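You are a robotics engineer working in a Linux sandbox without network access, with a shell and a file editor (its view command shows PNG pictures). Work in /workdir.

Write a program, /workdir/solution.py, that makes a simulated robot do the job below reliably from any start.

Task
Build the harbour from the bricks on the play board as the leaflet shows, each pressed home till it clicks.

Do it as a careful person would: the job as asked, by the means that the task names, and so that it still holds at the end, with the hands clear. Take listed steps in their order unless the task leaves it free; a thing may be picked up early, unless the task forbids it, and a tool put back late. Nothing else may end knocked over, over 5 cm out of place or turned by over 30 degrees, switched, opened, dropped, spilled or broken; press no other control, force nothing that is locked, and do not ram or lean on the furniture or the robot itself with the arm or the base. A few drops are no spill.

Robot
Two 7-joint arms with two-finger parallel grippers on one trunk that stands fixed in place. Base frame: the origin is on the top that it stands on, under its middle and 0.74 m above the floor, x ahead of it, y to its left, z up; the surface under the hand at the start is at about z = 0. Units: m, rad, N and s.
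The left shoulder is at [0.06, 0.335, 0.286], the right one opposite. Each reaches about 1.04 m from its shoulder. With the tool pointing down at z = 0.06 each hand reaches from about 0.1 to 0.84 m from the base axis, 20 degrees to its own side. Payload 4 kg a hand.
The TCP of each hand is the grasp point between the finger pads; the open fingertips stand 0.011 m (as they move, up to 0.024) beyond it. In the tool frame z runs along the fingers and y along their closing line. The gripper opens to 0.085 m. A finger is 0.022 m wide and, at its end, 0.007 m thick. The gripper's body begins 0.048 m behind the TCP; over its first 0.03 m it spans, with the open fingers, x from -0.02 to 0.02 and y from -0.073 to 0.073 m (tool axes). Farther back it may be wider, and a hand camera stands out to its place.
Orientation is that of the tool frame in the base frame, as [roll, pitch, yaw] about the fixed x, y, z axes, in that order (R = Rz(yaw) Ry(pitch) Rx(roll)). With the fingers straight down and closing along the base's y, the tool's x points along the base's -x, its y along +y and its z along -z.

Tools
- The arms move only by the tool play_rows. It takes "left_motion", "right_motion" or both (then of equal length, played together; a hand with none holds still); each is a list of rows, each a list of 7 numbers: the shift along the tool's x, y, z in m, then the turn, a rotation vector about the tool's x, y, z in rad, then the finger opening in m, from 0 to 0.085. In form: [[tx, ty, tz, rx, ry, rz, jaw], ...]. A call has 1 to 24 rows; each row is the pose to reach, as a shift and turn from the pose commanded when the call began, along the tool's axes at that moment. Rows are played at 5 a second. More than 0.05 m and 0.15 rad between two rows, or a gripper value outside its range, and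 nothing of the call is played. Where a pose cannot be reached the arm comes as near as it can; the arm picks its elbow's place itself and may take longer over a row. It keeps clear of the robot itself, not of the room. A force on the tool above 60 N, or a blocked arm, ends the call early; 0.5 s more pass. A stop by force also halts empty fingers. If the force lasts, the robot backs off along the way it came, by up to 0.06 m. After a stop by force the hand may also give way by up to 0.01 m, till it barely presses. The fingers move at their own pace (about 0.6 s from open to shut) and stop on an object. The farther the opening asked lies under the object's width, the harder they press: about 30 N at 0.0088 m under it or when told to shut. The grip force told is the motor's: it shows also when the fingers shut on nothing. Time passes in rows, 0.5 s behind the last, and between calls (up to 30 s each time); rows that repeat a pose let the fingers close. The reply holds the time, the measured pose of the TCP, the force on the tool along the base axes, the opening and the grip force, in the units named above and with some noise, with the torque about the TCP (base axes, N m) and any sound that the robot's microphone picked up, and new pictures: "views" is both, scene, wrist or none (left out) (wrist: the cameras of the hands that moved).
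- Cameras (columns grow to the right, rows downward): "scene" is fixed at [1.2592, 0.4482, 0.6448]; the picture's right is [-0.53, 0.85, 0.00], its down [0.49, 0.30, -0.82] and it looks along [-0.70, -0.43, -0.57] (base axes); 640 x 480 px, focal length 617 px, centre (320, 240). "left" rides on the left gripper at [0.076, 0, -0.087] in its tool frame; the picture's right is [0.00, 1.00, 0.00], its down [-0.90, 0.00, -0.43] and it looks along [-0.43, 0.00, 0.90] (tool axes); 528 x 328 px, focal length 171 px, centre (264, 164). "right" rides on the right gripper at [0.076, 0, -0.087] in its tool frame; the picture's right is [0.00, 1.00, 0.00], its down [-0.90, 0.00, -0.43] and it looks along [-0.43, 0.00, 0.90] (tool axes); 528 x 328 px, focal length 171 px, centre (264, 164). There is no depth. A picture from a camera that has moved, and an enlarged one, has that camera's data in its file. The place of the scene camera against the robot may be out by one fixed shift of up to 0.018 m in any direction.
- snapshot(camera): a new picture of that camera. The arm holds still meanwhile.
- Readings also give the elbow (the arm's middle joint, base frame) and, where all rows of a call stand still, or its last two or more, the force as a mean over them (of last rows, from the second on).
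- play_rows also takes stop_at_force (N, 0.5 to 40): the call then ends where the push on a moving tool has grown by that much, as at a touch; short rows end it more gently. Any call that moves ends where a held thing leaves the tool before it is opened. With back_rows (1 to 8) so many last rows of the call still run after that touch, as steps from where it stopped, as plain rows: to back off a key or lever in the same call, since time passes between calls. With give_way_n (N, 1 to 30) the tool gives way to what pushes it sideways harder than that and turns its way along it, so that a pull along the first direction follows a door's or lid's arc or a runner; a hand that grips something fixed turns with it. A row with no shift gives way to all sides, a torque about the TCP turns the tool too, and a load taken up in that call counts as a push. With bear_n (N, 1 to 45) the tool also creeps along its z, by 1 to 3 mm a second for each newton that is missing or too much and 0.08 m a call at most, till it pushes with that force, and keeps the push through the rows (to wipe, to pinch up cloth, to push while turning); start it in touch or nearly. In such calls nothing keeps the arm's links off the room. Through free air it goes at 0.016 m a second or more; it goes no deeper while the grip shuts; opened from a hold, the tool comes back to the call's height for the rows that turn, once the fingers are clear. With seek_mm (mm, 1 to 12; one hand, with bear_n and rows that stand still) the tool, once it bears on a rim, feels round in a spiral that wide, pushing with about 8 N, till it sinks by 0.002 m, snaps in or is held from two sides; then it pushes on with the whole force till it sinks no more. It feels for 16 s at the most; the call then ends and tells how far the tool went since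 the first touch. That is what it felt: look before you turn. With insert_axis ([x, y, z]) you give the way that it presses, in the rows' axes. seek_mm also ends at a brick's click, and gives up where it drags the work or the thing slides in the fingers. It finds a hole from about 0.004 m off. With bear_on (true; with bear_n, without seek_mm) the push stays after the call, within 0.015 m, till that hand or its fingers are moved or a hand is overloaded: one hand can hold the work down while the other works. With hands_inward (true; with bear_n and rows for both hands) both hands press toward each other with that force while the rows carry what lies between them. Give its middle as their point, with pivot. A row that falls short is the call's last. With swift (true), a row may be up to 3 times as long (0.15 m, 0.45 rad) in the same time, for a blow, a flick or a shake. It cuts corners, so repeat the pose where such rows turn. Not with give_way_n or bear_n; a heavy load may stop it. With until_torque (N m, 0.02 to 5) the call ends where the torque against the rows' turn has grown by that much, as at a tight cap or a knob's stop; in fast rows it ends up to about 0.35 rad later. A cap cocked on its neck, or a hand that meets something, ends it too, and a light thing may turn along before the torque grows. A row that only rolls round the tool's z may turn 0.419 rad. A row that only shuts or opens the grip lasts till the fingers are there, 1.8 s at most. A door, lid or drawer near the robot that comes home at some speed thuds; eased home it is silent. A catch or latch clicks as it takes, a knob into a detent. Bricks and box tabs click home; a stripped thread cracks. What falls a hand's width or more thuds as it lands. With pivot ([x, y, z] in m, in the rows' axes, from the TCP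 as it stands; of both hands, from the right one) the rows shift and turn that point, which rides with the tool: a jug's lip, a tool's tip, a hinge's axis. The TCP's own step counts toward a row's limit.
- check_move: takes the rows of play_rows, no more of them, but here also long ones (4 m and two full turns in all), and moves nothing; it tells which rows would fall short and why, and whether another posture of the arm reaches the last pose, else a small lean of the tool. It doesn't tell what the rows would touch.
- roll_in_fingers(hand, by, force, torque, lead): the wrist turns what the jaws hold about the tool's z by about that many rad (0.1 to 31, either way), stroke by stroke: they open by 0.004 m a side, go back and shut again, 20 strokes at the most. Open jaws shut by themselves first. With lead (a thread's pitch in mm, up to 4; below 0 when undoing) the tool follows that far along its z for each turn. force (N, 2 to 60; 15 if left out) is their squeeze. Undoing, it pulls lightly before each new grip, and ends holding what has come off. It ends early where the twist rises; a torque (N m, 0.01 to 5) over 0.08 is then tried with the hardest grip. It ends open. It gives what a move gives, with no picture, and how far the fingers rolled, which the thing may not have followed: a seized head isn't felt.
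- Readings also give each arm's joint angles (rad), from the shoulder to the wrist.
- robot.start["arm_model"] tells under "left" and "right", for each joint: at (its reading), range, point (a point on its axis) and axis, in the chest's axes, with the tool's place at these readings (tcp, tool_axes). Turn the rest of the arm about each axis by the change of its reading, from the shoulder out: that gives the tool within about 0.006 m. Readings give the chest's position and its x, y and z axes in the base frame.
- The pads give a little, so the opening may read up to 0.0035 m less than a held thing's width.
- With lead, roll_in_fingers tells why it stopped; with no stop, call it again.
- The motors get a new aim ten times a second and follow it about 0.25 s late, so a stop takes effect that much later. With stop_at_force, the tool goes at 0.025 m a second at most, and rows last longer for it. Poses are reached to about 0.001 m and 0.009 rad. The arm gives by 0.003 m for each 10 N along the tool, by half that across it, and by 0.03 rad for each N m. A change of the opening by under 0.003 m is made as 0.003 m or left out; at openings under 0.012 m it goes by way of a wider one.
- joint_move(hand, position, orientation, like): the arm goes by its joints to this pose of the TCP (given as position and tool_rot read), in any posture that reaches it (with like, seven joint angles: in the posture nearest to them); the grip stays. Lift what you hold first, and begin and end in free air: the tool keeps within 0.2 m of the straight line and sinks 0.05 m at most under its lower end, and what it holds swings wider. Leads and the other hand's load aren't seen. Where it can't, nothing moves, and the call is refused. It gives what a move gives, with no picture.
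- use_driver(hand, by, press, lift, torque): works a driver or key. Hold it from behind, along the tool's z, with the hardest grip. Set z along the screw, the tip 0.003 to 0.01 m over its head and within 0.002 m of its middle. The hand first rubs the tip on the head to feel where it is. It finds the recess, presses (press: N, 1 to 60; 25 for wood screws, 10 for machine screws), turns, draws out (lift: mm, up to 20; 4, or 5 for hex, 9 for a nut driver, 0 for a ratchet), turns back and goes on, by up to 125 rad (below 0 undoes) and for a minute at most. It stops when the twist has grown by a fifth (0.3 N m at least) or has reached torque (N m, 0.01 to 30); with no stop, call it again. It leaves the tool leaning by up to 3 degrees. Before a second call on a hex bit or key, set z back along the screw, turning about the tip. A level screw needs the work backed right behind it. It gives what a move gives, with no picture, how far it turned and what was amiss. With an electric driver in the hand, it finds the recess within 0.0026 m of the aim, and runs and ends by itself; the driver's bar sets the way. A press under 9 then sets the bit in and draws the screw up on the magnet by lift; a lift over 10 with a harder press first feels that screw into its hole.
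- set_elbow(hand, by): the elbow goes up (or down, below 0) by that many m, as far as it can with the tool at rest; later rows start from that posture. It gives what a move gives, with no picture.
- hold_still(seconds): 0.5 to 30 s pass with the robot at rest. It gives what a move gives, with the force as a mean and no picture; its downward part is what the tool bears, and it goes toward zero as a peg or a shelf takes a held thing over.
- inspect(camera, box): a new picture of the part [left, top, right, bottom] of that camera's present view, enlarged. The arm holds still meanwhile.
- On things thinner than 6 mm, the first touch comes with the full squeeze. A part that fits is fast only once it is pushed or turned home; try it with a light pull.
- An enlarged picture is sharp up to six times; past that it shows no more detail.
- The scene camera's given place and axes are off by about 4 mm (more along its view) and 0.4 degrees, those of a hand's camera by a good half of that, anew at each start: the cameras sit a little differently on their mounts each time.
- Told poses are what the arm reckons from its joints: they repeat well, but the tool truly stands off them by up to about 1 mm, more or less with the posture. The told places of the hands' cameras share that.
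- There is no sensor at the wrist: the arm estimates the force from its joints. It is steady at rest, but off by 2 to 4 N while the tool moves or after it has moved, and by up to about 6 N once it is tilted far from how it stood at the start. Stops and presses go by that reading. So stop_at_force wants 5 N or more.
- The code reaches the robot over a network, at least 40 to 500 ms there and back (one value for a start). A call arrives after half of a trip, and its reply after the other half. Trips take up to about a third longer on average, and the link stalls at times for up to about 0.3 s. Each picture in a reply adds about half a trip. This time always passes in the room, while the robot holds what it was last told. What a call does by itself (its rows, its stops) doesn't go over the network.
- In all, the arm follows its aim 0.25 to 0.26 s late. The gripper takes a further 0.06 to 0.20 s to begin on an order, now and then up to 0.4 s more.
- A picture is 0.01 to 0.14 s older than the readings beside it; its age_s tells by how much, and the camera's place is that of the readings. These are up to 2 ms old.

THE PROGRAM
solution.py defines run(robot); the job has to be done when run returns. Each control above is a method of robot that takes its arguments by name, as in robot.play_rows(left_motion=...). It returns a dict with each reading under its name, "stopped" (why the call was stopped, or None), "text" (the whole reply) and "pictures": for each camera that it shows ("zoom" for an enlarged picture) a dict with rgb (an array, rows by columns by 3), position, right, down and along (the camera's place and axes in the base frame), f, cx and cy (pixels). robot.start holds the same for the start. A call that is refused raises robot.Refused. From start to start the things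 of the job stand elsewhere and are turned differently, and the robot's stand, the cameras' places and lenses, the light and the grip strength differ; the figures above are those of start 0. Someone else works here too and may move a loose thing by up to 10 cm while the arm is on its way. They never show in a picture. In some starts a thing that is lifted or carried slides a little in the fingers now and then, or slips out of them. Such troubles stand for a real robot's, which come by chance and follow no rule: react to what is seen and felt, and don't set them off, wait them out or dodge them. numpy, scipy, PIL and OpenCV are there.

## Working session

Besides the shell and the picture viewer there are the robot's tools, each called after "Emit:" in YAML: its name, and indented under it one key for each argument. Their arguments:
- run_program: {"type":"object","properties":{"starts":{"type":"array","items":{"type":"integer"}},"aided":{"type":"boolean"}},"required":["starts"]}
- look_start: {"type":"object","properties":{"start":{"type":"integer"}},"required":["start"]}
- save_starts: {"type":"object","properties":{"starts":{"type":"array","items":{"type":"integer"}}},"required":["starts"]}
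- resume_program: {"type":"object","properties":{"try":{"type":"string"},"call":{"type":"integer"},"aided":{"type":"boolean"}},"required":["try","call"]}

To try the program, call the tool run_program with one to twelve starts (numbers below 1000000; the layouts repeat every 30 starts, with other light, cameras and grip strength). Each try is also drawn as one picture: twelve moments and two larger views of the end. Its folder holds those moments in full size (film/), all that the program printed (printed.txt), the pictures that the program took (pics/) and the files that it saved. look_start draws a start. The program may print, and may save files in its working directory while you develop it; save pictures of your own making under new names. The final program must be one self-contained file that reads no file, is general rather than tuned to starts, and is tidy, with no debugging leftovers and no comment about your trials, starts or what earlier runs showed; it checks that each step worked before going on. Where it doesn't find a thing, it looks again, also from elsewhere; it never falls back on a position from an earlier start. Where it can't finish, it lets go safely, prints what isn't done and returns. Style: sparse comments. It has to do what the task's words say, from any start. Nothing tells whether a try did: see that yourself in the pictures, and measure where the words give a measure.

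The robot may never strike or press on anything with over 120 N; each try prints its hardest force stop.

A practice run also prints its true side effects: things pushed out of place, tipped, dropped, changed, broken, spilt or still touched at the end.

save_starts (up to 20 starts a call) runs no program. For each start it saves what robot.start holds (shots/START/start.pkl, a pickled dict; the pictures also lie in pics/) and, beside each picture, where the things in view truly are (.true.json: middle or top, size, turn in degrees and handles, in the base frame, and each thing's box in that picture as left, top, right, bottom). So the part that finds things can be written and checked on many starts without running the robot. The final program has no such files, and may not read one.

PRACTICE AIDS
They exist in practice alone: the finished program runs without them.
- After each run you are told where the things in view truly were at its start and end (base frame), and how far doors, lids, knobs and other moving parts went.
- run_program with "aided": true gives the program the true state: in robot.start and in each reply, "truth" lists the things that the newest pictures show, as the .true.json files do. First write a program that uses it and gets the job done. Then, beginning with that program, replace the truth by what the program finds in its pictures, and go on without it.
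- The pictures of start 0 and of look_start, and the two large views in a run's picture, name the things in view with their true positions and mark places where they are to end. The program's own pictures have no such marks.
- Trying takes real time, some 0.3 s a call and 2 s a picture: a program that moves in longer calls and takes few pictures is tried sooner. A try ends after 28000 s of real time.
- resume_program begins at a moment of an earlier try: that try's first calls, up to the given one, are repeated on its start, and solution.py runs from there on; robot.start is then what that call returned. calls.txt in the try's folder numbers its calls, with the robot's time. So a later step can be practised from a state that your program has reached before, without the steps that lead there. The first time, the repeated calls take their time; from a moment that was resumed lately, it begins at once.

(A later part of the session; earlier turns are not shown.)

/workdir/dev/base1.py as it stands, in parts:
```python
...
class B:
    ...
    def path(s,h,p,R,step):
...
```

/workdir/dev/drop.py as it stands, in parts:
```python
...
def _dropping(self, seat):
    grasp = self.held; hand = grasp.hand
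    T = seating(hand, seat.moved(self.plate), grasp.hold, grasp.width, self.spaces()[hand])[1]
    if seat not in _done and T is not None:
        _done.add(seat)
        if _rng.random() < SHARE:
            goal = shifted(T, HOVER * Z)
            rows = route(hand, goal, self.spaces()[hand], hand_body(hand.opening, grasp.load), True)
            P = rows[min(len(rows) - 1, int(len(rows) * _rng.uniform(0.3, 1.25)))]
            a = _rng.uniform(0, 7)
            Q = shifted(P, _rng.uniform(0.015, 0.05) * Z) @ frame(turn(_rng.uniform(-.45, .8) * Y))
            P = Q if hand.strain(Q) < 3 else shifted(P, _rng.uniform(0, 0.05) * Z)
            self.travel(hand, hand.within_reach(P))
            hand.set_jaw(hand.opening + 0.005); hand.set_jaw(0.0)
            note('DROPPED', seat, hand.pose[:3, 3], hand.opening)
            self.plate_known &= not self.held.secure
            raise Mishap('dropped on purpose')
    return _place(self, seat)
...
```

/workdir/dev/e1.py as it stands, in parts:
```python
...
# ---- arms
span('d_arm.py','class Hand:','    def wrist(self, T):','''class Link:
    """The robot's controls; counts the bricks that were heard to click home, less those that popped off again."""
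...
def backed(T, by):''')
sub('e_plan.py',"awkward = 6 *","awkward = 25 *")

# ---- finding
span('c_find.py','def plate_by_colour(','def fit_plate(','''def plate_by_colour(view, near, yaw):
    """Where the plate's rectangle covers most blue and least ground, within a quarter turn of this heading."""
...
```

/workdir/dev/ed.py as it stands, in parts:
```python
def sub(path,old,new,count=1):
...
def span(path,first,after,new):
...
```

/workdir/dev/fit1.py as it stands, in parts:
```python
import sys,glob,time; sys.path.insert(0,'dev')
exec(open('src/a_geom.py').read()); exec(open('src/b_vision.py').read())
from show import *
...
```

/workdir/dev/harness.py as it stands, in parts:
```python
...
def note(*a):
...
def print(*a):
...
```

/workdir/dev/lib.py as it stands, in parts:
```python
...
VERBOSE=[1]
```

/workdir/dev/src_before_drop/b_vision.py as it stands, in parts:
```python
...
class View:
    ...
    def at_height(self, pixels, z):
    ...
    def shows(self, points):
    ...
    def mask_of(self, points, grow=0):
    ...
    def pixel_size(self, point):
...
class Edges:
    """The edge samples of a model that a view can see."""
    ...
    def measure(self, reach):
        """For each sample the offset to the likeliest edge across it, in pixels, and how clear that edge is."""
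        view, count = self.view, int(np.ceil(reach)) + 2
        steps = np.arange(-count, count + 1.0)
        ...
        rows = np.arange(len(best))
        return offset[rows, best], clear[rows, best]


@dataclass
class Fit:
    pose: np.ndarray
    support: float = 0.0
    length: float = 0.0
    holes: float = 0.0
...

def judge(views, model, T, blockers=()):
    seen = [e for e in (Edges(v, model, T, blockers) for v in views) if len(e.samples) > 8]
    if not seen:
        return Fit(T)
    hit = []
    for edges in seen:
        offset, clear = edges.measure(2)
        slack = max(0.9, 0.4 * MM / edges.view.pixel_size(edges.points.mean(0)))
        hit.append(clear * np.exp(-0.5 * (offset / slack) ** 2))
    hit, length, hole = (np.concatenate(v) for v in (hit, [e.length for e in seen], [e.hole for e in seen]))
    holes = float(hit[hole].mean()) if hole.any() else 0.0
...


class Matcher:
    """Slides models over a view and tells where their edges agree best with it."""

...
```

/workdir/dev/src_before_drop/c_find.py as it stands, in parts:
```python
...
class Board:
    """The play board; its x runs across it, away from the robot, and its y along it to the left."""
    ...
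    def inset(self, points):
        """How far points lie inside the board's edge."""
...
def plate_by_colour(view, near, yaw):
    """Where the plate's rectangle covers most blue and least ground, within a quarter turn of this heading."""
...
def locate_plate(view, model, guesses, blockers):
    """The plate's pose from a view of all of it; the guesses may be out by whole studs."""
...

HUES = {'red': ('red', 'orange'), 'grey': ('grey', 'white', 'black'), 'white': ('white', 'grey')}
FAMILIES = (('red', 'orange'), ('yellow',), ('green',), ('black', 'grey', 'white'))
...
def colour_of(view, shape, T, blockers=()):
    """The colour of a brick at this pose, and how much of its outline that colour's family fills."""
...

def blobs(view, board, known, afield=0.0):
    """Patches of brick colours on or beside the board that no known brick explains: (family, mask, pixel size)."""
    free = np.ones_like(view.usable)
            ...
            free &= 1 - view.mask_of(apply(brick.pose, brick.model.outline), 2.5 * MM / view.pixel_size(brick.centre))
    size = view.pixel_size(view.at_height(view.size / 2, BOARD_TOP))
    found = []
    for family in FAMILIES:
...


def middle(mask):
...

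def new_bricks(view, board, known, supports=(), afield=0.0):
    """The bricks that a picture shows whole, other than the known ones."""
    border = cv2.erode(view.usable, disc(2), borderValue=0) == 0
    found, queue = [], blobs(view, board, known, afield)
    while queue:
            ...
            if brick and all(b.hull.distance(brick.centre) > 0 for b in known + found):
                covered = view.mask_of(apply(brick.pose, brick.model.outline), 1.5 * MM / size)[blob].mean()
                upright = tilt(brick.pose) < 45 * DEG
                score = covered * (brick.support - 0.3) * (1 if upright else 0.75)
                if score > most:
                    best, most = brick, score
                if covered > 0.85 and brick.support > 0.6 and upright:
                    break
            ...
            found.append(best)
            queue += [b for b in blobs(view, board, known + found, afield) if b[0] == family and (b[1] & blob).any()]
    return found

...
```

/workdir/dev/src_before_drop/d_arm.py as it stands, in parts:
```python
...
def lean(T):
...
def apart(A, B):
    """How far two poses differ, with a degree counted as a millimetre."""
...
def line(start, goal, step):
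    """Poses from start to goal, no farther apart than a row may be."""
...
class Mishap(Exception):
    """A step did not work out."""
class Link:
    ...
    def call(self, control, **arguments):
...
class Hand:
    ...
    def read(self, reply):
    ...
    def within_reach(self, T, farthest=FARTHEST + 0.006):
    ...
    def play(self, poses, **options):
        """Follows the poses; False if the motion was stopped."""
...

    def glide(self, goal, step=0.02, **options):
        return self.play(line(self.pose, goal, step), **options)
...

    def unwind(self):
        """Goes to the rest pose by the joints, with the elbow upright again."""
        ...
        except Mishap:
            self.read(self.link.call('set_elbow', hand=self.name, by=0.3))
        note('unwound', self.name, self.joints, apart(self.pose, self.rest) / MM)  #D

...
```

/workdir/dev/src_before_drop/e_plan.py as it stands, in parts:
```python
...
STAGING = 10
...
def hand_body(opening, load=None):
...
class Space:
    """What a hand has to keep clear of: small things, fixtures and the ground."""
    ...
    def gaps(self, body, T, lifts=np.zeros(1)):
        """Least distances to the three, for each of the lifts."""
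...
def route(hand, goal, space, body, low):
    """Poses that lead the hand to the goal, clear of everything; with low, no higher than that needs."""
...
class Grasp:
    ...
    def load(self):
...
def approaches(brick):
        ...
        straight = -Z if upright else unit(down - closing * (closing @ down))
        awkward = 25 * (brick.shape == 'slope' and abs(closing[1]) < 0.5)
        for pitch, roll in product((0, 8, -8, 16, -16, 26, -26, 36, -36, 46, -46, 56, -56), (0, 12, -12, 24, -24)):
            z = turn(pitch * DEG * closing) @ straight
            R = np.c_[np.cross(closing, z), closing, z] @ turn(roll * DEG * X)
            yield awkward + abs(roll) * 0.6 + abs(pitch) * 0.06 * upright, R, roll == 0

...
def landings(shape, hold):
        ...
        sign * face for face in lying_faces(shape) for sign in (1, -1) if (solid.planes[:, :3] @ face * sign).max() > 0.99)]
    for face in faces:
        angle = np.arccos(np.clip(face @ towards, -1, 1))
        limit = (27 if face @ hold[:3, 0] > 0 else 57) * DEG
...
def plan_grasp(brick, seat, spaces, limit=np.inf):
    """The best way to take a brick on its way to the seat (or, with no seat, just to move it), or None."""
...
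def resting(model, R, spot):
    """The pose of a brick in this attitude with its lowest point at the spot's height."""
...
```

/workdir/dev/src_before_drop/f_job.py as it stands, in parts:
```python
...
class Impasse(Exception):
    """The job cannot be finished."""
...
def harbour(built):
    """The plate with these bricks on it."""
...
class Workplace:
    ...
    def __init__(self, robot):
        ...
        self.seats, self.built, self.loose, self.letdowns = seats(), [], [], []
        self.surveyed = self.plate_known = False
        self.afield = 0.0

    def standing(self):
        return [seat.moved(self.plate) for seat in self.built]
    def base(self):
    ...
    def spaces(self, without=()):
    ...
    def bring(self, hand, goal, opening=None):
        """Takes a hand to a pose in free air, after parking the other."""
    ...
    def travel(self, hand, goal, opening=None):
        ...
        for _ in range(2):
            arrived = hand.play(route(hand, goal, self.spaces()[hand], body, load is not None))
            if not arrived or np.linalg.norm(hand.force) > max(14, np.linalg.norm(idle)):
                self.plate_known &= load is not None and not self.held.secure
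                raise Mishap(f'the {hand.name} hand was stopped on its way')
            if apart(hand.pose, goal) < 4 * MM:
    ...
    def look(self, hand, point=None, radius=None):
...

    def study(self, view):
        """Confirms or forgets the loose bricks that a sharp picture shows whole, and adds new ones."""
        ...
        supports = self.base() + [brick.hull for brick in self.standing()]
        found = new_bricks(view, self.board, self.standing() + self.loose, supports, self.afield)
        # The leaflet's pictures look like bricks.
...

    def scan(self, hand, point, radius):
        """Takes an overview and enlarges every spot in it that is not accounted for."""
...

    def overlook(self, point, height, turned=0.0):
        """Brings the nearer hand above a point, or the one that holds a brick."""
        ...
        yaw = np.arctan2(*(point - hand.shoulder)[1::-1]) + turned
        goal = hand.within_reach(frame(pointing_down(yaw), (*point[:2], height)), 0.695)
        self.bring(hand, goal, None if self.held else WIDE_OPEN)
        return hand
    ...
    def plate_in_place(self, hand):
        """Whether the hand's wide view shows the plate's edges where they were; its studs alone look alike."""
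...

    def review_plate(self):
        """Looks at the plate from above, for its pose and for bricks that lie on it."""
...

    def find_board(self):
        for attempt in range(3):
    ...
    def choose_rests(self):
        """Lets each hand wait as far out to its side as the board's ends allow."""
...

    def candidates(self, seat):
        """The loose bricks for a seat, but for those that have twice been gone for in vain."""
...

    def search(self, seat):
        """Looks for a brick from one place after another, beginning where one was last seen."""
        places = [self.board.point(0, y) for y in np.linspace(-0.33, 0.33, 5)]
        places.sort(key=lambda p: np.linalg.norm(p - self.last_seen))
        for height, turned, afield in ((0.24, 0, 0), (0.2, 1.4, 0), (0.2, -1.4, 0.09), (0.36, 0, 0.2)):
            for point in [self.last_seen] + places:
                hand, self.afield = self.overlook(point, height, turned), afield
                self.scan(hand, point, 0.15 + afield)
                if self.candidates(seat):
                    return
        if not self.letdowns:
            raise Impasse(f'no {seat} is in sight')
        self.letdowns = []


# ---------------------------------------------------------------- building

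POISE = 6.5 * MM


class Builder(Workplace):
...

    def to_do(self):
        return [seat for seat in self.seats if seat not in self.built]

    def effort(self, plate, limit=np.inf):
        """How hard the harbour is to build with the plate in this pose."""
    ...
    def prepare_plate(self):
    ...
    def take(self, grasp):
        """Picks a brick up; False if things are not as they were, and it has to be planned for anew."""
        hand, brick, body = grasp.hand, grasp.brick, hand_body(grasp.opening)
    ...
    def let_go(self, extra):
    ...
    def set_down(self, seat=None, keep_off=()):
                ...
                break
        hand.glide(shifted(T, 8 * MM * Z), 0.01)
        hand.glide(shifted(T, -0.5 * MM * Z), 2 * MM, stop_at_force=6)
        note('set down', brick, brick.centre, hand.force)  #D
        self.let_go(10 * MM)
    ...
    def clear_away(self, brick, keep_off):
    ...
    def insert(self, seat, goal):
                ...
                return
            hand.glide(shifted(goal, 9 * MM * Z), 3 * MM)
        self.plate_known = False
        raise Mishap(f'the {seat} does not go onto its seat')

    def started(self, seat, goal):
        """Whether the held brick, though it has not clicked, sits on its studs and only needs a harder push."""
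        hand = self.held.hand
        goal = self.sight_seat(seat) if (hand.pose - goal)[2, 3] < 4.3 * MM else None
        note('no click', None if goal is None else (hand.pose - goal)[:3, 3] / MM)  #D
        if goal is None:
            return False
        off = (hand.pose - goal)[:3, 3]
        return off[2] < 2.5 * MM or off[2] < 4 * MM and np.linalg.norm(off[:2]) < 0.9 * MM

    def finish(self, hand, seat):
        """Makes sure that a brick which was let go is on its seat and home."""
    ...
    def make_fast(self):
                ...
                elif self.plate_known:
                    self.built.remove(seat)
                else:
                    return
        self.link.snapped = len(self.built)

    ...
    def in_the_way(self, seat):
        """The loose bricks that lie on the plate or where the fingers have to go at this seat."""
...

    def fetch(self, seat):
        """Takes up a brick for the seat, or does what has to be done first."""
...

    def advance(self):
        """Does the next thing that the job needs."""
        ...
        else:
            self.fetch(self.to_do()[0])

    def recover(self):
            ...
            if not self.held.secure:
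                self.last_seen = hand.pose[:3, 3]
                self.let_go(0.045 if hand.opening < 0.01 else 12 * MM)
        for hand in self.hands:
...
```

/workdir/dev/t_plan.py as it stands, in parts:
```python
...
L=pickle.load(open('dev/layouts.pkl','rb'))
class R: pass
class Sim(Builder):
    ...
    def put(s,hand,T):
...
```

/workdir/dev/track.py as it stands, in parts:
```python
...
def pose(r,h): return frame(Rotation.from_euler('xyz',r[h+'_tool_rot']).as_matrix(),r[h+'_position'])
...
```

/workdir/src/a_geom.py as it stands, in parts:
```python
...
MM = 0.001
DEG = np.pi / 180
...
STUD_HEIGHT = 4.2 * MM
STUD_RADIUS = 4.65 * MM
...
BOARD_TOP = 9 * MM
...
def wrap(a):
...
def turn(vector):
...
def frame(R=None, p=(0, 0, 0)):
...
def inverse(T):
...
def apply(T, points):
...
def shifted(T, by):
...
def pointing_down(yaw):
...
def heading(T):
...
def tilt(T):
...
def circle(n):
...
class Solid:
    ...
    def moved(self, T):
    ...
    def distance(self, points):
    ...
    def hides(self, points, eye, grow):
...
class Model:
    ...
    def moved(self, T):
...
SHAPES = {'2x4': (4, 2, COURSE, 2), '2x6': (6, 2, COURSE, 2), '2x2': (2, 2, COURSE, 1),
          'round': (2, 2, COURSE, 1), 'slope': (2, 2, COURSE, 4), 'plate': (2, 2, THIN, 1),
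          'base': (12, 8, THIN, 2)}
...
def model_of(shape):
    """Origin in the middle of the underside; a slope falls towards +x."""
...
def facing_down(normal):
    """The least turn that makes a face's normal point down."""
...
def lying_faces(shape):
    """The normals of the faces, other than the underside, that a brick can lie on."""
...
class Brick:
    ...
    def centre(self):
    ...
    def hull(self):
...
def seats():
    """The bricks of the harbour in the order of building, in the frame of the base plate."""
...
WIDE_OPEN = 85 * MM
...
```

View /workdir/v/a.png

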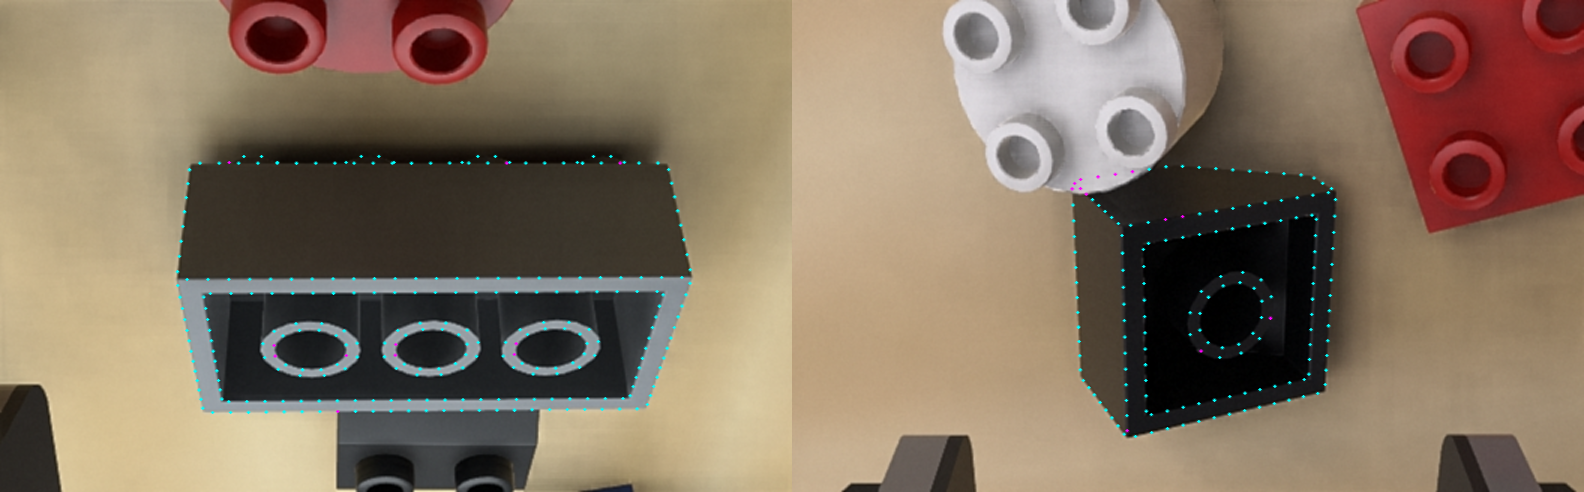

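```bash
cd /workdir/dev && cat > e2.py <<'E'
from ed import *
# ---- vision
span('b_vision.py','def judge(','class Matcher','''def judge(views, model, T, blockers=()):
    seen = [e for e in (Edges(v, model, T, blockers) for v in views) if len(e.samples) > 8]
    if not seen:
        return Fit(T)
    hit, length, hole = map(np.concatenate, zip(*((e.hits(), e.length, e.hole) for e in seen)))
    holes = float(hit[hole].mean()) if hole.any() else 0.0
    return Fit(T, float(hit @ length / length.sum()), float(length.sum()), holes, max(e.share for e in seen))


''')
sub('b_vision.py','''        return offset[rows, best], clear[rows, best]
''','''        return offset[rows, best], clear[rows, best]

    def hits(self):
        """How well the picture bears each sample out, from 0 to 1."""
        offset, clear = self.measure(2)
        slack = max(0.9, 0.4 * MM / self.view.pixel_size(self.points.mean(0)))
        return clear * np.exp(-0.5 * (offset / slack) ** 2)
''')
sub('c_find.py','''HUES = {''','''def covered_studs(view, model, T):
    """The tops of the studs that ought to be in sight but are not seen."""
    edges, tops = Edges(view, model, T), apply(T, model.studs + (STUD_HEIGHT + MM) * Z)
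    own = (np.linalg.norm(edges.points - tops[:, None], axis=-1) < STUD_RADIUS) & edges.hole
    return tops[(own.sum(1) > 5) & (own @ edges.hits() < 0.3 * own.sum(1))]


HUES = {''')
sub('c_find.py','def blobs(view, board, known, afield=0.0):','def blobs(view, board, known, afield=0.0, covered=()):')
sub('c_find.py','''    size = view.pixel_size(view.at_height(view.size / 2, BOARD_TOP))
''','''    for stud in covered:
        if not any(brick.hull.hides(stud[None], view.eye, 0)[0] for brick in known):
            free |= view.mask_of(stud + 13 * MM * circle(8))
    size = view.pixel_size(view.at_height(view.size / 2, BOARD_TOP))
''')
sub('c_find.py','def new_bricks(view, board, known, supports=(), afield=0.0):','def new_bricks(view, board, known, supports, afield=0.0, covered=()):')
sub('c_find.py','found, queue = [], blobs(view, board, known, afield)','found, queue = [], blobs(view, board, known, afield, covered)')
sub('c_find.py','''                covered = view.mask_of(apply(brick.pose, brick.model.outline), 1.5 * MM / size)[blob].mean()
                upright = tilt(brick.pose) < 45 * DEG
                score = covered * (brick.support - 0.3) * (1 if upright else 0.75)
                if score > most:
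                    best, most = brick, score
                if covered > 0.85 and brick.support > 0.6 and upright:''','''                explained = view.mask_of(apply(brick.pose, brick.model.outline), 1.5 * MM / size)[blob].mean()
                upright = tilt(brick.pose) < 45 * DEG
                score = explained * (brick.support - 0.3) * (1 if upright else 0.75)
                if score > most:
                    best, most = brick, score
                if explained > 0.85 and brick.support > 0.6 and upright:''')
sub('c_find.py','''            queue += [b for b in blobs(view, board, known + found, afield) if b[0] == family and (b[1] & blob).any()]''',
'''            rest = blobs(view, board, known + found, afield, covered)
            queue += [other for other in rest if other[0] == family and (other[1] & blob).any()]''')
# ---- planning
sub('e_plan.py','''        awkward = 25 * (brick.shape == 'slope' and abs(closing[1]) < 0.5)
        for pitch, roll in product((0, 8, -8, 16, -16, 26, -26, 36, -36, 46, -46, 56, -56), (0, 12, -12, 24, -24)):''',
'''        awkward = 25 * (brick.shape == 'slope' and abs(closing[1]) < 0.5)
        if awkward and abs(closing @ down) > 0.4:
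            continue
        rolls = (0,) if awkward else (0, 12, -12, 24, -24)
        for pitch, roll in product((0, 8, -8, 16, -16, 26, -26, 36, -36, 46, -46, 56, -56), rolls):''')
sub('e_plan.py','''    for face in faces:
        angle =''','''    for face in (face for face in faces if abs(face @ hold[:3, 1]) < 0.45):
        angle =''')
# ---- arm
sub('d_arm.py','''    def glide(self''','''    def follow(self, poses):
        """Follows a route; where the tool leans, by short parts between which the elbow is kept up."""
        if max(map(lean, poses)) < 25 * DEG:
            return self.play(poses)
        for start in range(0, len(poses), 6):
            if not self.play(line(self.pose, poses[start], 0.045) + poses[start + 1:start + 6]):
                return False
            if self.wound_up:
                self.raise_elbow()
        return True

    def glide(self''')
sub('d_arm.py','''            self.read(self.link.call('set_elbow', hand=self.name, by=0.3))
        note('unwound\'''','''            self.raise_elbow()
        note('unwound\'''')
sub('d_arm.py','''    def unwind(self):''','''    def raise_elbow(self):
        before = self.joints  #D
        self.read(self.link.call('set_elbow', hand=self.name, by=0.3))
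        note('elbow', self.name, before, self.joints)  #D

    def unwind(self):''')
# ---- job
sub('f_job.py','self.surveyed = self.plate_known = False','self.surveyed = self.plate_known = self.lost = False')
sub('f_job.py','''            arrived = hand.play(route(hand, goal, self.spaces()[hand], body, load is not None))
            if not arrived or np.linalg.norm(hand.force) > max(14, np.linalg.norm(idle)):
                self.plate_known &= load is not None and not self.held.secure
                raise''','''            arrived = hand.follow(route(hand, goal, self.spaces()[hand], body, load is not None))
            if not arrived or np.linalg.norm(hand.force) > max(14, np.linalg.norm(idle)):
                self.plate_known = False
                if lean(goal) > 25 * DEG:
                    hand.barred.append(goal)
                raise''')
sub('f_job.py','def study(self, view):','def study(self, view, covered=()):')
sub('f_job.py','supports, self.afield)','supports, self.afield, covered)')
span('f_job.py','    def scan(self','    def overlook','''    def scan(self, hand, point, radius, covered=()):
        """Takes an overview and enlarges every spot in it that is not accounted for."""
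        overview, seen = self.look(hand, point, radius), []
        for brick in list(self.loose):
            if overview.shows(brick.hull.corners).all():
                colour, filled = colour_of(overview, brick.shape, brick.pose, self.blockers(brick))
                if colour and filled < 0.25:
                    self.loose.remove(brick)
                    note('gone', brick, brick.centre)  #D
        while len(seen) < 16:
            strays = blobs(overview, self.board, self.standing() + self.loose, self.afield, covered)
            spots = [p for p in (overview.at_height(middle(blob), 20 * MM) for _, blob, _ in strays)
                     if np.linalg.norm(p - point) < 1.6 * radius and all(np.linalg.norm(p - q) > 0.025 for q in seen)]
            if not spots:
                break
            seen.append(min(spots, key=lambda p: np.linalg.norm(p - point)))
            self.study(self.look(hand, seen[-1], 0.07), covered)

''')
sub('f_job.py','''        goal = hand.within_reach(frame(pointing_down(yaw), (*point[:2], height)), 0.695)
        self.bring(hand, goal, None if self.held else WIDE_OPEN)''','''        goal = frame(pointing_down(yaw), (*point[:2], height))
        if self.held:
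            goal = shifted(goal, -0.05 * goal[:3, 0])
        self.bring(hand, hand.within_reach(goal, 0.695), None if self.held else WIDE_OPEN)''')
span('f_job.py','    def review_plate','    def find_board','''    def inspect_plate(self, turned):
        """Looks at the plate from above, for its pose and for bricks that lie on it; False if it is not clearly seen."""
        hand, model = self.overlook(self.plate[:3, 3], 0.24, turned), harbour(tuple(self.built))
        rough = plate_by_colour(self.look(hand), self.plate[:3, 3], heading(self.plate))
        if rough is None:
            return False
        view = self.look(hand, rough[:3, 3], 0.12)
        blockers = [brick.body for brick in self.loose if np.linalg.norm(brick.centre - rough[:3, 3]) < 0.17]
        fit = locate_plate(view, model, (self.plate, rough), blockers)
        note('review', round(fit.support, 2), (inverse(self.plate) @ fit.pose)[:3, 3] / MM, (inverse(fit.pose) @ rough)[:3, 3] / MM)  #D
        if fit.support < 0.5:
            self.plate = self.plate if self.built else rough
            return False
        self.plate, self.plate_known = fit.pose, True
        note('covered', len(covered_studs(view, model, self.plate)))  #D
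        self.scan(hand, self.plate[:3, 3], 0.12, covered_studs(view, model, self.plate))
        return True

    def review_plate(self):
        if not any(map(self.inspect_plate, (0, 1.2, -1.2))):
            raise Mishap('the base plate is not clearly seen')

''')
span('f_job.py','    def search(self','\n\n# ---------------------------------------------------------------- building','''    def search(self, seat):
        """Looks for a brick from one place after another; after a loss, for all of its kind."""
        wanted = sum(str(other) == str(seat) for other in self.to_do()) if self.lost else 1
        places = [self.board.point(0, y) for y in np.linspace(-0.33, 0.33, 5)]
        places.sort(key=lambda p: np.linalg.norm(p - self.last_seen))
        views = ((0.24, 0, 0), (0.2, 1.4, 0), (0.2, -1.4, 0.09), (0.36, 0, 0.2))
        for (height, turned, afield), point in product(views, [self.last_seen] + places + [None]):
            if len(self.candidates(seat)) >= wanted:
                break
            self.afield = afield
            if point is None:
                self.inspect_plate(turned + 1.2 * (turned <= 0))
            else:
                self.scan(self.overlook(point, height, turned), point, 0.15 + afield)
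        self.lost = False
        if not self.candidates(seat):
            if not self.letdowns:
                raise Impasse(f'no {seat} is in sight')
            self.letdowns = []
''')
sub('f_job.py','''    def to_do(self):
        return [seat for seat in self.seats if seat not in self.built]

''','')
sub('f_job.py','''    def standing(self):''','''    def to_do(self):
        return [seat for seat in self.seats if seat not in self.built]

    def standing(self):''')
sub('f_job.py','''        hand.glide(shifted(T, 8 * MM * Z), 0.01)
        hand.glide(shifted(T, -0.5 * MM * Z), 2 * MM, stop_at_force=6)
''','''        if hand.glide(shifted(T, 8 * MM * Z), 0.01):
            hand.glide(shifted(T, -0.5 * MM * Z), 2 * MM, stop_at_force=6)
        if apart(hand.pose, T) > 12 * MM:
            hand.barred.append(T)
            raise Mishap(f'the {brick} was not put down')
''')
sub('f_job.py','''            hand.glide(shifted(goal, 9 * MM * Z), 3 * MM)
        self.plate_known = False
        raise Mishap(f'the {seat} does not go onto its seat')
''','''            hand.glide(shifted(goal, 9 * MM * Z), 3 * MM)
        self.back_out(hand)
        raise Mishap(f'the {seat} does not go onto its seat')

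    def back_out(self, hand):
        """Lifts the held brick off the harbour, but leaves it there if the plate comes along."""
        low = hand.pose
        hand.glide(shifted(low, 0.025 * Z), 5 * MM)
        if not self.plate_in_place(hand):
            hand.glide(low, 5 * MM, stop_at_force=9)
            if self.plate_in_place(hand):
                self.let_go(7 * MM)
                self.lost, self.last_seen = True, low[:3, 3]
        self.plate_known = False
''')
sub('f_job.py','''        self.plate_known = False
        raise Mishap(f'the {seat} is not home on its seat')''','''        self.plate_known, self.lost = False, True
        raise Mishap(f'the {seat} is not home on its seat')''')
sub('f_job.py','''                    self.built.remove(seat)
''','''                    self.built.remove(seat)
                    self.plate_known, self.lost = False, True
                    break
''')
span('f_job.py','    def fetch(self','    def advance','''    def perched(self, seat):
        """A loose brick that lies right on its seat and has not been tried there, or None."""
        target = seat.moved(self.plate)
        for brick in self.candidates(seat):
            off = brick.centre - target.centre
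            skew = wrap(4 / SHAPES[seat.shape][3] * (heading(brick.pose) - heading(target.pose)))
            if (np.linalg.norm(off * (1, 1, 0.3)) < 2.5 * MM and max(tilt(brick.pose), abs(skew)) < 10 * DEG
                    and not self.tries_at(brick)):
                return brick
        return None

    def best_grasp(self, bricks, target):
        best, limit = None, np.inf
        for brick in sorted(bricks, key=lambda b: -b.support):
            doubt = 40 * max(0, 0.62 - brick.support)
            grasp = plan_grasp(brick, target, self.spaces([brick]), limit - doubt)
            if grasp:
                best, limit = grasp, grasp.cost + doubt
        return best

    def make_room(self, brick, target, limit):
        """Moves a neighbour that hinders a grasp cheaper than the limit; False if there is none to move."""
        grasp = plan_grasp(brick, target, self.spaces(self.loose), limit)
        if grasp is None:
            return False
        body, fixtures = hand_body(grasp.opening), self.fixtures(grasp.hand)
        return any(self.clear_away(other, [brick.hull]) for other in list(self.loose) if other is not brick
                   and Space(self.board, [other.hull], fixtures).gaps(body, grasp.tool)[0][0] < 4 * MM)

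    def fetch(self, seat):
        """Takes up a brick for the seat, or first moves one that is in the way."""
        target, blocking = seat.moved(self.plate), self.in_the_way(seat)
        bricks = [brick for brick in blocking if brick in self.candidates(seat)] or self.candidates(seat)
        if any(self.clear_away(brick, [target.hull]) for brick in blocking if brick not in bricks):
            return
        grasp = self.best_grasp(bricks, target)
        brick, cost = (grasp.brick, grasp.cost) if grasp else (max(bricks, key=lambda b: b.support), np.inf)
        if cost > 1.5 * STAGING and self.make_room(brick, target, cost - 1.3 * STAGING):
            return
        if grasp is None:
            self.loose.remove(brick)
            self.letdowns.append(brick.centre)
            self.last_seen = brick.centre
            raise Mishap(f'the {brick} cannot be gripped')
        note('plan', grasp.hand.name, brick, brick.centre, f'cost {cost:.1f} lean {lean(grasp.tool) / DEG:.0f} hold {lean(grasp.hold) / DEG:.0f}', grasp.hold[:3, 3] / MM)  #D
        self.take(grasp)

    def supply(self, seat):
        """Goes for the next brick, wherever it is."""
        if self.lost or not self.candidates(seat):
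            self.search(seat)
        elif brick := self.perched(seat):
            self.loose.remove(brick)
            self.letdowns.append(brick.centre)
            self.finish(self.overlook(brick.centre, brick.centre[2] + 0.16), seat)
        else:
            self.fetch(seat)

''')
sub('f_job.py','self.fetch(self.to_do()[0])','self.supply(self.to_do()[0])')
span('f_job.py','    def candidates(self','    def search','''    def tries_at(self, brick):
        return sum(np.linalg.norm(brick.centre - spot) < 0.02 for spot in self.letdowns)

    def candidates(self, seat):
        """The loose bricks for a seat, but for those that have twice been gone for in vain."""
        return [brick for brick in self.loose if str(brick) == str(seat) and self.tries_at(brick) < 2]

''')
sub('f_job.py','''                self.last_seen = hand.pose[:3, 3]
                self.let_go(0.045''','''                self.lost, self.last_seen = True, hand.pose[:3, 3]
                self.plate_known &= np.linalg.norm((self.last_seen - self.plate[:3, 3])[:2]) > 0.2
                self.let_go(0.045''')
sub('f_job.py','''        """Picks a brick up; False if things are not as they were, and it has to be planned for anew."""''','''        """Picks a brick up; False if things are not as they were, so that it has to be planned for anew."""''')
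E
python3 e2.py && cd .. && sed -i 's/            self.plate_known &= not self.held.secure/            self.plate_known = False/' dev/drop.py && python3 dev/build.py dev/drop.py && cat dev/t_find.py | head -50; cat dev/t_plan.py | head -60
```

```text
2285 lines
from lib import *
from collections import Counter
def calib(v,T):
    m=pad_marks(); M=Matcher(v,np.zeros_like(v.usable),28)
    T0=max((M.best(m,shifted(T,v.pose[:3,2]*d)) for d in np.arange(-9,9.1,.6)*MM),key=lambda h:h[0])[1]
    b=refine([v],m,T0,spread(.01,0.003),(3,2,2,1.5,1.5,1.5),anchor=T)
    return inverse(b.pose)@T,b.support
def one(f):
    VERBOSE[0]=len(sys.argv)==2
    D=pickle.load(open(f,'rb')); t0=time.time(); out=[]
    rough=board_in_scene(View.of(D['start']['pictures']['scene']))
    C={};G={};V=[]
    for p in D['pics']:
        T=frame(p['pose'][1],p['pose'][0]); v=View.of(p['pic']); h=p['hand']
        if p['tag']=='pads': C[h],s=calib(v,T); G[h]=np.ones(3); continue
        v=View(v.rgb,T@C[h]@inverse(T)@v.pose,v.f,v.centre)
        v.hide([s.moved(T) for s in fingers(round(p['open']/MM))+[PALM]])
        G[h]=v.balance(rough.mask(v),G[h]); V.append((p['tag'],v))
    W=[v for t,v in V if t=='wide']
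    board=board_in_views(W,rough)
    P=plate_by_colour(W[0],board.pose[:3,3],0); sup=[hull_of('base').moved(P)]
    out.append(f"")
    B=[];I=[]
    for t,v in V:
        if t=='tile':
            N=new_bricks(v,board,B,sup); B+=N
            for b in N:
                cr=v.crop(b.centre,b.model.radius+.012,.5*MM); im=cv2.resize(draw(cr,b.model,b.pose),(180,180)); cv2.putText(im,f'{b} {b.support:.2f}',(2,12),0,.45,(0,0,255),1); I.append(im)
    have=Counter((b.colour,b.shape) for b in B); want=Counter(d[:2] for d in DESIGN)
    E=[]
    for t in D['truth'][1:]:
        b=min(B,key=lambda b:np.linalg.norm(b.centre-t['centre'])); d=(b.centre+STUD_HEIGHT/2*b.pose[:3,2]-t['centre'])*1000
        dy=wrap((heading(b.pose)-t['yaw']*DEG)*4/SHAPES[b.shape][3])*SHAPES[b.shape][3]/4/DEG
        if np.linalg.norm(d)>25: continue
        if np.linalg.norm(d)>5.5 or abs(dy)>5 or abs(tilt(b.pose)/DEG-t['tilt'])>5: out.append(f"\n   OFF {t['name']} {b} {d.round(1)} yaw {dy:.0f} tilt {tilt(b.pose)/DEG:.0f}/{t['tilt']} s {b.support:.2f}")
        else: E.append(d)
    for t,v in V:
        if t=='half':
            S=[v.at_height(middle(m),.02) for _,m,_ in blobs(v,board,[])]
            for b in B:
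                if v.shows(b.centre) and min(np.linalg.norm(b.centre-p) for p in S)>.03: out.append(f'[unseen {b}]')
            out.append(f'rest {len(blobs(v,board,B))}')
    mosaic(I,10,'v/f_'+f.split('start')[1].split('/')[0]+'.png')
    return f"{f[5:16]} {time.time()-t0:.0f}s missing {dict(want-have)} extra {dict(have-want)} minsup {min(b.support for b in B):.2f} err {np.mean(E,0).round(1)} {np.std(E,0).round(1)} "+' '.join(out)
if __name__=='__main__':
    from multiprocessing import Pool
    cv2.setNumThreads(1)
    F=sorted(glob.glob('runs/00[78]_*/data.pkl'))
    if len(sys.argv)>1: F=[f for f in F if f.split('start')[1].split('/')[0] in sys.argv[1:]]
    with Pool(2) as p:
from lib import *
from collections import Counter
import json
L=pickle.load(open('dev/layouts.pkl','rb'))
class R: pass
class Sim(Builder):
    def travel(s,hand,goal,opening=None):
        load = s.held.load if s.held and s.held.hand is hand else None
        hand.jaw = hand.jaw if opening is None else opening
        body=hand_body(max(hand.opening,hand.jaw),load); sp=s.spaces()[hand]
        rows=route(hand,goal,sp,body,load is not None); s.rows+=len(rows)
        prev=hand.pose
        for T in rows:
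            d=inverse(prev)@T; assert np.linalg.norm(d[:3,3])<.05 and np.linalg.norm(rotvec(d))<.15,(d)
            prev=T
        G=np.array([np.ravel(sp.gaps(body,T)) for T in rows]).min(0)/MM
        if G[0]<3 or G[1]<-4 or G[2]<3: s.ev.append(f'tight{G.round(0)}')
        P=np.array([hand.posture(T) for T in rows])
        if P[:,0].max()>.73 or P[:,0].min()<.25: s.ev.append(f'reach{P[:,0].min():.3f}-{P[:,0].max():.3f}')
        s.put(hand,goal); hand.opening=hand.jaw
    def put(s,hand,T):
        hand.pose=T; hand.joints=hand.joints.copy(); hand.joints[2]=0; hand.joints[6]=hand.sense*hand.posture(T)[2]
    def take(s,g):
        s.bring(g.hand,s.standoff(g.hand,g.tool,.085,hand_body(g.opening)),g.opening)
        s.loose.remove(g.brick); s.held=g; g.hand.opening=g.hand.jaw=g.width
        s.put(g.hand,g.hand.within_reach(shifted(backed(g.tool,.015),.02*Z))); s.takes+=1
        if g.cost>5: s.ev.append(f'{g.brick}:{g.cost:.0f}')
        return True
    def place(s,seat):
        g=s.held; c,T=seating(g.hand,seat.moved(s.plate),g.hold,g.width,s.spaces()[g.hand])
        if T is None: return False
        s.travel(g.hand,shifted(T,HOVER*Z)); s.held=None; s.built.append(seat); s.link.snapped+=1; s.put(g.hand,shifted(T,.045*Z)); return True
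    def set_down(s,seat=None,keep_off=()):
        g=s.held; r=plan_rest(g,seat,s.spaces(),s.board,keep_off)
        if r is None: s.held=None; raise Mishap('no rest')
        T,g.brick.pose=r; s.travel(g.hand,g.hand.within_reach(shifted(T,.05*Z))); s.held=None; s.loose.append(g.brick); s.ev.append('down' if seat else f'clear {g.brick}')
    def drag_plate(s,shift):
        s.ev.append(f'drag {np.linalg.norm(shift):.3f}'); s.plate=shifted(s.plate,shift)
    def search(s,*a): raise Mishap('missing')
def one(k):
    r=R(); r.start=pickle.load(open(f'shots/{k}/start.pkl','rb')); s=Sim(r); s.ev=[]; s.rows=s.takes=0; VERBOSE[0]=len(sys.argv)==2
    s.board=Board(np.eye(3)); s.board.pose,s.board.half=L[k]['board']; s.plate=L[k]['plate']
    B=sorted((Brick(*b) for b in L[k]['bricks']),key=lambda b:-b.support); want=Counter(d[:2] for d in DESIGN)
    for b in B:
        if want[b.colour,b.shape]>0: want[b.colour,b.shape]-=1; s.loose.append(b)
    rng=np.random.default_rng(0)
    for kind,n in want.items():
        while n:
            b=Brick(*kind,frame(turn(rng.uniform(0,7)*Z),s.board.point(*(rng.uniform(-1,1,2)*(s.board.half-.04)),BOARD_TOP)))
            if min(h.distance(b.centre-6*MM*Z) for h in s.base()+[o.hull for o in s.loose])>b.model.radius+.02: s.loose.append(b); n-=1
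    s.choose_rests()
    for h in s.hands: s.put(h,h.rest)
    t0=time.time(); s.last_seen=np.zeros(3); worst=0
    try:
        s.surveyed=s.plate_known=True
        while s.to_do():
            d=len(s.built)
            for _ in range(12):
                t1=time.time(); s.advance(); worst=max(worst,time.time()-t1)
                if len(s.built)>d: break
```

```bash
cd /workdir && export OMP_NUM_THREADS=1; cat > dev/t_right.py <<'E'
from t_plan import *
def one(k):
    r=R(); r.start=pickle.load(open(f'shots/{k}/start.pkl','rb')); VERBOSE[0]=0
    rng=np.random.default_rng(k); out=[]
    for idx,shape in ((0,'2x4'),(5,'round'),(8,'slope'),(13,'2x2'),(14,'plate'),(15,'2x6')):
        for face in lying_faces(shape):
            s=Sim(r); s.ev=[]; s.rows=s.takes=0
            s.board=Board(np.eye(3)); s.board.pose,s.board.half=L[k]['board']; s.plate=L[k]['plate']
            s.choose_rests()
            for h in s.hands: s.put(h,h.rest)
            s.surveyed=s.plate_known=True; s.last_seen=np.zeros(3)
            while s.site is None: s.prepare_plate()
            s.built=s.seats[:idx]; s.link.snapped=idx; seat=s.seats[idx]; m=model_of(shape)
            while True:
                p=s.plate[:3,3]+np.r_[rng.uniform(-1,1,2)*.2,0]; p[2]=BOARD_TOP
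                b=Brick(seat.colour,shape,resting(m,turn(rng.uniform(0,7)*Z)@facing_down(face),p))
                if s.board.inset(p)>.02 and s.base()[0].distance(p+3*MM*Z)>m.radius*.8: break
            s.loose=[b]; s.ev=[]; t0=time.time()
            try:
                for _ in range(14):
                    s.advance()
                    if len(s.built)>idx: break
                res=s.takes if len(s.built)>idx else 'LOOP'
            except Mishap as e: res='X '+str(e)[-12:]
            out.append(f'{shape}{"".join("xyz"[i] if v>0 else "XYZ"[i] for i,v in enumerate(face) if abs(v)>.1)}:{res}'+(f'({time.time()-t0:.0f}s)' if time.time()-t0>15 else '')+(str(p.round(2)) if isinstance(res,str) else ''))
    return f'{k} '+' '.join(out)
if __name__=='__main__':
    from multiprocessing import Pool
    with Pool(2) as p:
        for o in p.imap(one,[int(a) for a in sys.argv[1:]]): print(o,flush=True)
E
tail -12 dev/t_plan.py; time python3 dev/t_right.py 0 1 2 3 5 8
```

```text
        while s.to_do():
            d=len(s.built)
            for _ in range(12):
                t1=time.time(); s.advance(); worst=max(worst,time.time()-t1)
                if len(s.built)>d: break
            else: raise Mishap('loop')
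    except Mishap as m: s.ev.append(f'FAIL {len(s.built)} {m}')
    return f'{k}: {time.time()-t0:.0f}s worst {worst:.1f} takes {s.takes} rows {s.rows} '+', '.join(s.ev)
if __name__=='__main__':
    from multiprocessing import Pool
    with Pool(2) as p:
        for r in p.imap(one,[int(a) for a in sys.argv[1:]] or sorted(L)): print(r,flush=True)
0 2x4x:2 2x4y:2 2x4z:3 roundx:2 roundxy:2 roundz:3 slopeX:2 slopey:2 slopeY:2 slopexz:3 2x2x:2 2x2z:3 platex:2 platez:3 2x6x:2 2x6y:3 2x6z:3
1 2x4x:2 2x4y:2 2x4z:3 roundx:2 roundxy:2 roundz:3 slopeX:2 slopey:2 slopeY:2 slopexz:LOOP[ 0.66 -0.19  0.01] 2x2x:2 2x2z:3 platex:2 platez:3 2x6x:2 2x6y:3 2x6z:3
2 2x4x:2 2x4y:2 2x4z:3 roundx:2 roundxy:2 roundz:3 slopeX:2 slopey:2 slopeY:2 slopexz:2 2x2x:2 2x2z:3 platex:2 platez:3 2x6x:2 2x6y:3 2x6z:3
3 2x4x:2 2x4y:2 2x4z:3 roundx:2 roundxy:2 roundz:3 slopeX:2 slopey:2 slopeY:2 slopexz:2 2x2x:2 2x2z:3 platex:2 platez:3 2x6x:2 2x6y:3 2x6z:3
5 2x4x:2 2x4y:2 2x4z:3 roundx:2 roundxy:2 roundz:3 slopeX:2 slopey:2 slopeY:2 slopexz:3 2x2x:2 2x2z:3 platex:2 platez:3 2x6x:2 2x6y:3 2x6z:4
8 2x4x:2 2x4y:2 2x4z:3 roundx:2 roundxy:2 roundz:3 slopeX:2 slopey:2 slopeY:2 slopexz:2 2x2x:2 2x2z:3 platex:2 platez:3 2x6x:2 2x6y:3 2x6z:3
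real	6m43.419s
user	11m10.011s
sys	0m1.952s
```

```bash
cd /workdir && export OMP_NUM_THREADS=1; cat > /tmp/t_loop.py <<'E'
import sys; sys.path.insert(0,'/workdir/dev')
from t_plan import *
k=1
r=R(); r.start=pickle.load(open(f'shots/{k}/start.pkl','rb')); VERBOSE[0]=1
rng=np.random.default_rng(0)
for trial in range(5):
    s=Sim(r); s.ev=[]; s.rows=s.takes=0
    s.board=Board(np.eye(3)); s.board.pose,s.board.half=L[k]['board']; s.plate=L[k]['plate']
    s.choose_rests()
    for h in s.hands: s.put(h,h.rest)
    s.surveyed=s.plate_known=True; s.last_seen=np.zeros(3); s.site=s.plate
    idx=8; s.built=s.seats[:idx]; s.link.snapped=idx; seat=s.seats[idx]; m=model_of('slope')
    s.loose=[Brick(seat.colour,'slope',resting(m,turn(trial*1.25*Z)@facing_down(lying_faces('slope')[3]),np.array([.66,-.19,BOARD_TOP])))]
    print('trial',trial)
    for _ in range(9):
        s.advance()
        if len(s.built)>idx: break
        if s.loose: print('      down',(-s.loose[0].pose[2,:3]).round(2))
E
time python3 /tmp/t_loop.py | cut -c1-150; timeout 500 python3 dev/t_find.py | cut -c1-230
```

```text
trial 0
    plan right green slope [ 0.66  -0.19   0.018] cost 40.0 lean 0 hold 143 [-11.7   0.   -6. ]
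      down [ 0.6 -0.   0.8]
    plan right green slope [ 0.606 -0.196  0.018] cost 40.0 lean 0 hold 143 [-11.7   0.   -6. ]
      down [ 0.6 -0.   0.8]
    plan right green slope [ 0.586 -0.196  0.018] cost 40.0 lean 0 hold 143 [-11.7   0.   -6. ]
      down [ 0.6 -0.   0.8]
    plan right green slope [ 0.566 -0.196  0.018] cost 40.0 lean 0 hold 143 [-11.7   0.   -6. ]
      down [ 0.6 -0.   0.8]
    plan right green slope [ 0.566 -0.196  0.018] cost 40.0 lean 0 hold 143 [-11.7   0.   -6. ]
trial 1
    plan right green slope [ 0.66  -0.19   0.018] cost 40.0 lean 0 hold 143 [-11.7   0.   -6. ]
      down [ 0.6 -0.   0.8]
    plan right green slope [ 0.606 -0.196  0.018] cost 40.0 lean 0 hold 143 [-11.7   0.   -6. ]
      down [ 0.6 -0.   0.8]
    plan right green slope [ 0.586 -0.196  0.018] cost 40.0 lean 0 hold 143 [-11.7   0.   -6. ]
      down [ 0.6 -0.   0.8]
    plan right green slope [ 0.566 -0.196  0.018] cost 40.0 lean 0 hold 143 [-11.7   0.   -6. ]
      down [ 0.6 -0.   0.8]
    plan right green slope [ 0.566 -0.196  0.018] cost 40.0 lean 0 hold 143 [-11.7   0.   -6. ]
trial 2
    plan right green slope [ 0.66  -0.19   0.018] cost 40.0 lean 0 hold 143 [-11.7   0.   -6. ]
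      down [ 0.6 -0.   0.8]
    plan right green slope [ 0.606 -0.196  0.018] cost 14.8 lean 46 hold 97 [-20.9   0.    2.4]
      down [-0. -0. -1.]
    plan right green slope [ 0.586 -0.196  0.019] cost 1.4 lean 0 hold 0 [ 0.   0.  29.1]
trial 3
    plan right green slope [ 0.66  -0.19   0.018] cost 14.8 lean 46 hold 97 [-20.9   0.    2.4]
      down [-0. -0. -1.]
    plan right green slope [ 0.626 -0.195  0.019] cost 1.2 lean 0 hold 0 [ 0.   0.  29.1]
trial 4
    plan right green slope [ 0.66  -0.19   0.018] cost 14.8 lean 46 hold 97 [-20.9   0.    2.4]
      down [-0. -0. -1.]
    plan right green slope [ 0.626 -0.195  0.019] cost 1.2 lean 0 hold 0 [ 0.   0.  29.1]
007_start0/ 7s missing {('red', '2x4'): 1} extra {} minsup 0.68 err [ 0.7 -0.4 -0.6] [0.3 0.6 1. ]  rest 1 rest 0
007_start27 8s missing {} extra {} minsup 0.64 err [ 0.3 -0.9 -0.3] [0.7 1.2 0.5]  
   OFF green two-by-two sloped brick green slope [-1.8  0.7  6. ] yaw 111 tilt 89/90 s 0.71 rest 2 rest 0
007_start5/ 29s missing {('green', 'slope'): 1, ('black', 'round'): 1} extra {} minsup 0.62 err [-0.6  0.2 -0.3] [0.3 0.3 0.2]  rest 13 rest 4
008_start1/ 7s missing {('grey', '2x4'): 1, ('orange', '2x6'): 1} extra {} minsup 0.68 err [-0.5 -1.  -0. ] [0.6 1.  1.5]  rest 2 rest 1
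008_start11 6s missing {('red', '2x4'): 1, ('green', 'slope'): 1, ('orange', '2x6'): 1} extra {} minsup 0.69 err [ 0.  -0.7 -0.5] [0.3 0.7 0.8]  rest 2 rest 1
008_start12 7s missing {} extra {} minsup 0.66 err [ 1.   0.3 -0.3] [1.4 0.4 1.1]  rest 0 rest 0
008_start16 8s missing {('orange', '2x6'): 1} extra {} minsup 0.76 err [-1.1  1.5 -0.5] [0.4 0.5 0.6]  rest 2 rest 0
008_start2/ 8s missing {} extra {} minsup 0.69 err [-0.   1.6 -0.2] [1.4 0.8 0.2]  rest 1 rest 0
008_start20 5s missing {('grey', '2x4'): 2, ('orange', '2x6'): 1, ('black', 'round'): 1} extra {} minsup 0.79 err [ 1.9 -1.2 -0. ] [0.6 1.  1.3]  rest 2 rest 2
008_start24 8s missing {('white', 'round'): 1, ('orange', '2x6'): 1} extra {} minsup 0.70 err [ 1.2 -0.5 -0.3] [1.1 0.8 0.2]  
   OFF grey two-by-four brick grey 2x4 [ 3.9  1.8 -3.7] yaw 0 tilt 6/0 s 0.81 rest 1 rest 2
008_start26 7s missing {} extra {} minsup 0.66 err [ 0.1 -0.6 -1. ] [0.9 0.5 1.2]  rest 0 rest 0
008_start3/ 14s missing {('grey', '2x4'): 1, ('red', '2x4'): 1} extra {('red', 'plate'): 1} minsup 0.60 err [-0.2 -1.4 -0.6] [0.6 0.5 0.9]  
   OFF red two-by-four brick red plate [ 1.6 18.2 -6.8] yaw -0 tilt 14/14 s 0.63 
   OFF white round brick white round [-1.  -1.6  0.2] yaw -7 tilt 27/27 s 0.60 rest 2 rest 6
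008_start4/ 7s missing {('grey', '2x4'): 1} extra {} minsup 0.51 err [ 1.3 -0.7 -0.6] [0.6 1.  0.6]  
   OFF green two-by-two sloped brick green slope [-14.2  -3.    1.1] yaw 179 tilt 21/20 s 0.51 rest 2 rest 1
008_start6/ 9s missing {} extra {} minsup 0.62 err [-1.4  1.5 -0.4] [0.4 0.7 0.3]  rest 3 rest 1
008_start8/ 11s missing {('orange', '2x6'): 1} extra {} minsup 0.63 err [ 0.4 -0.2  0.1] [0.3 0.5 1.2]  rest 1 rest 3
real	0m3.480s
user	0m3.285s
sys	0m0.094s
```

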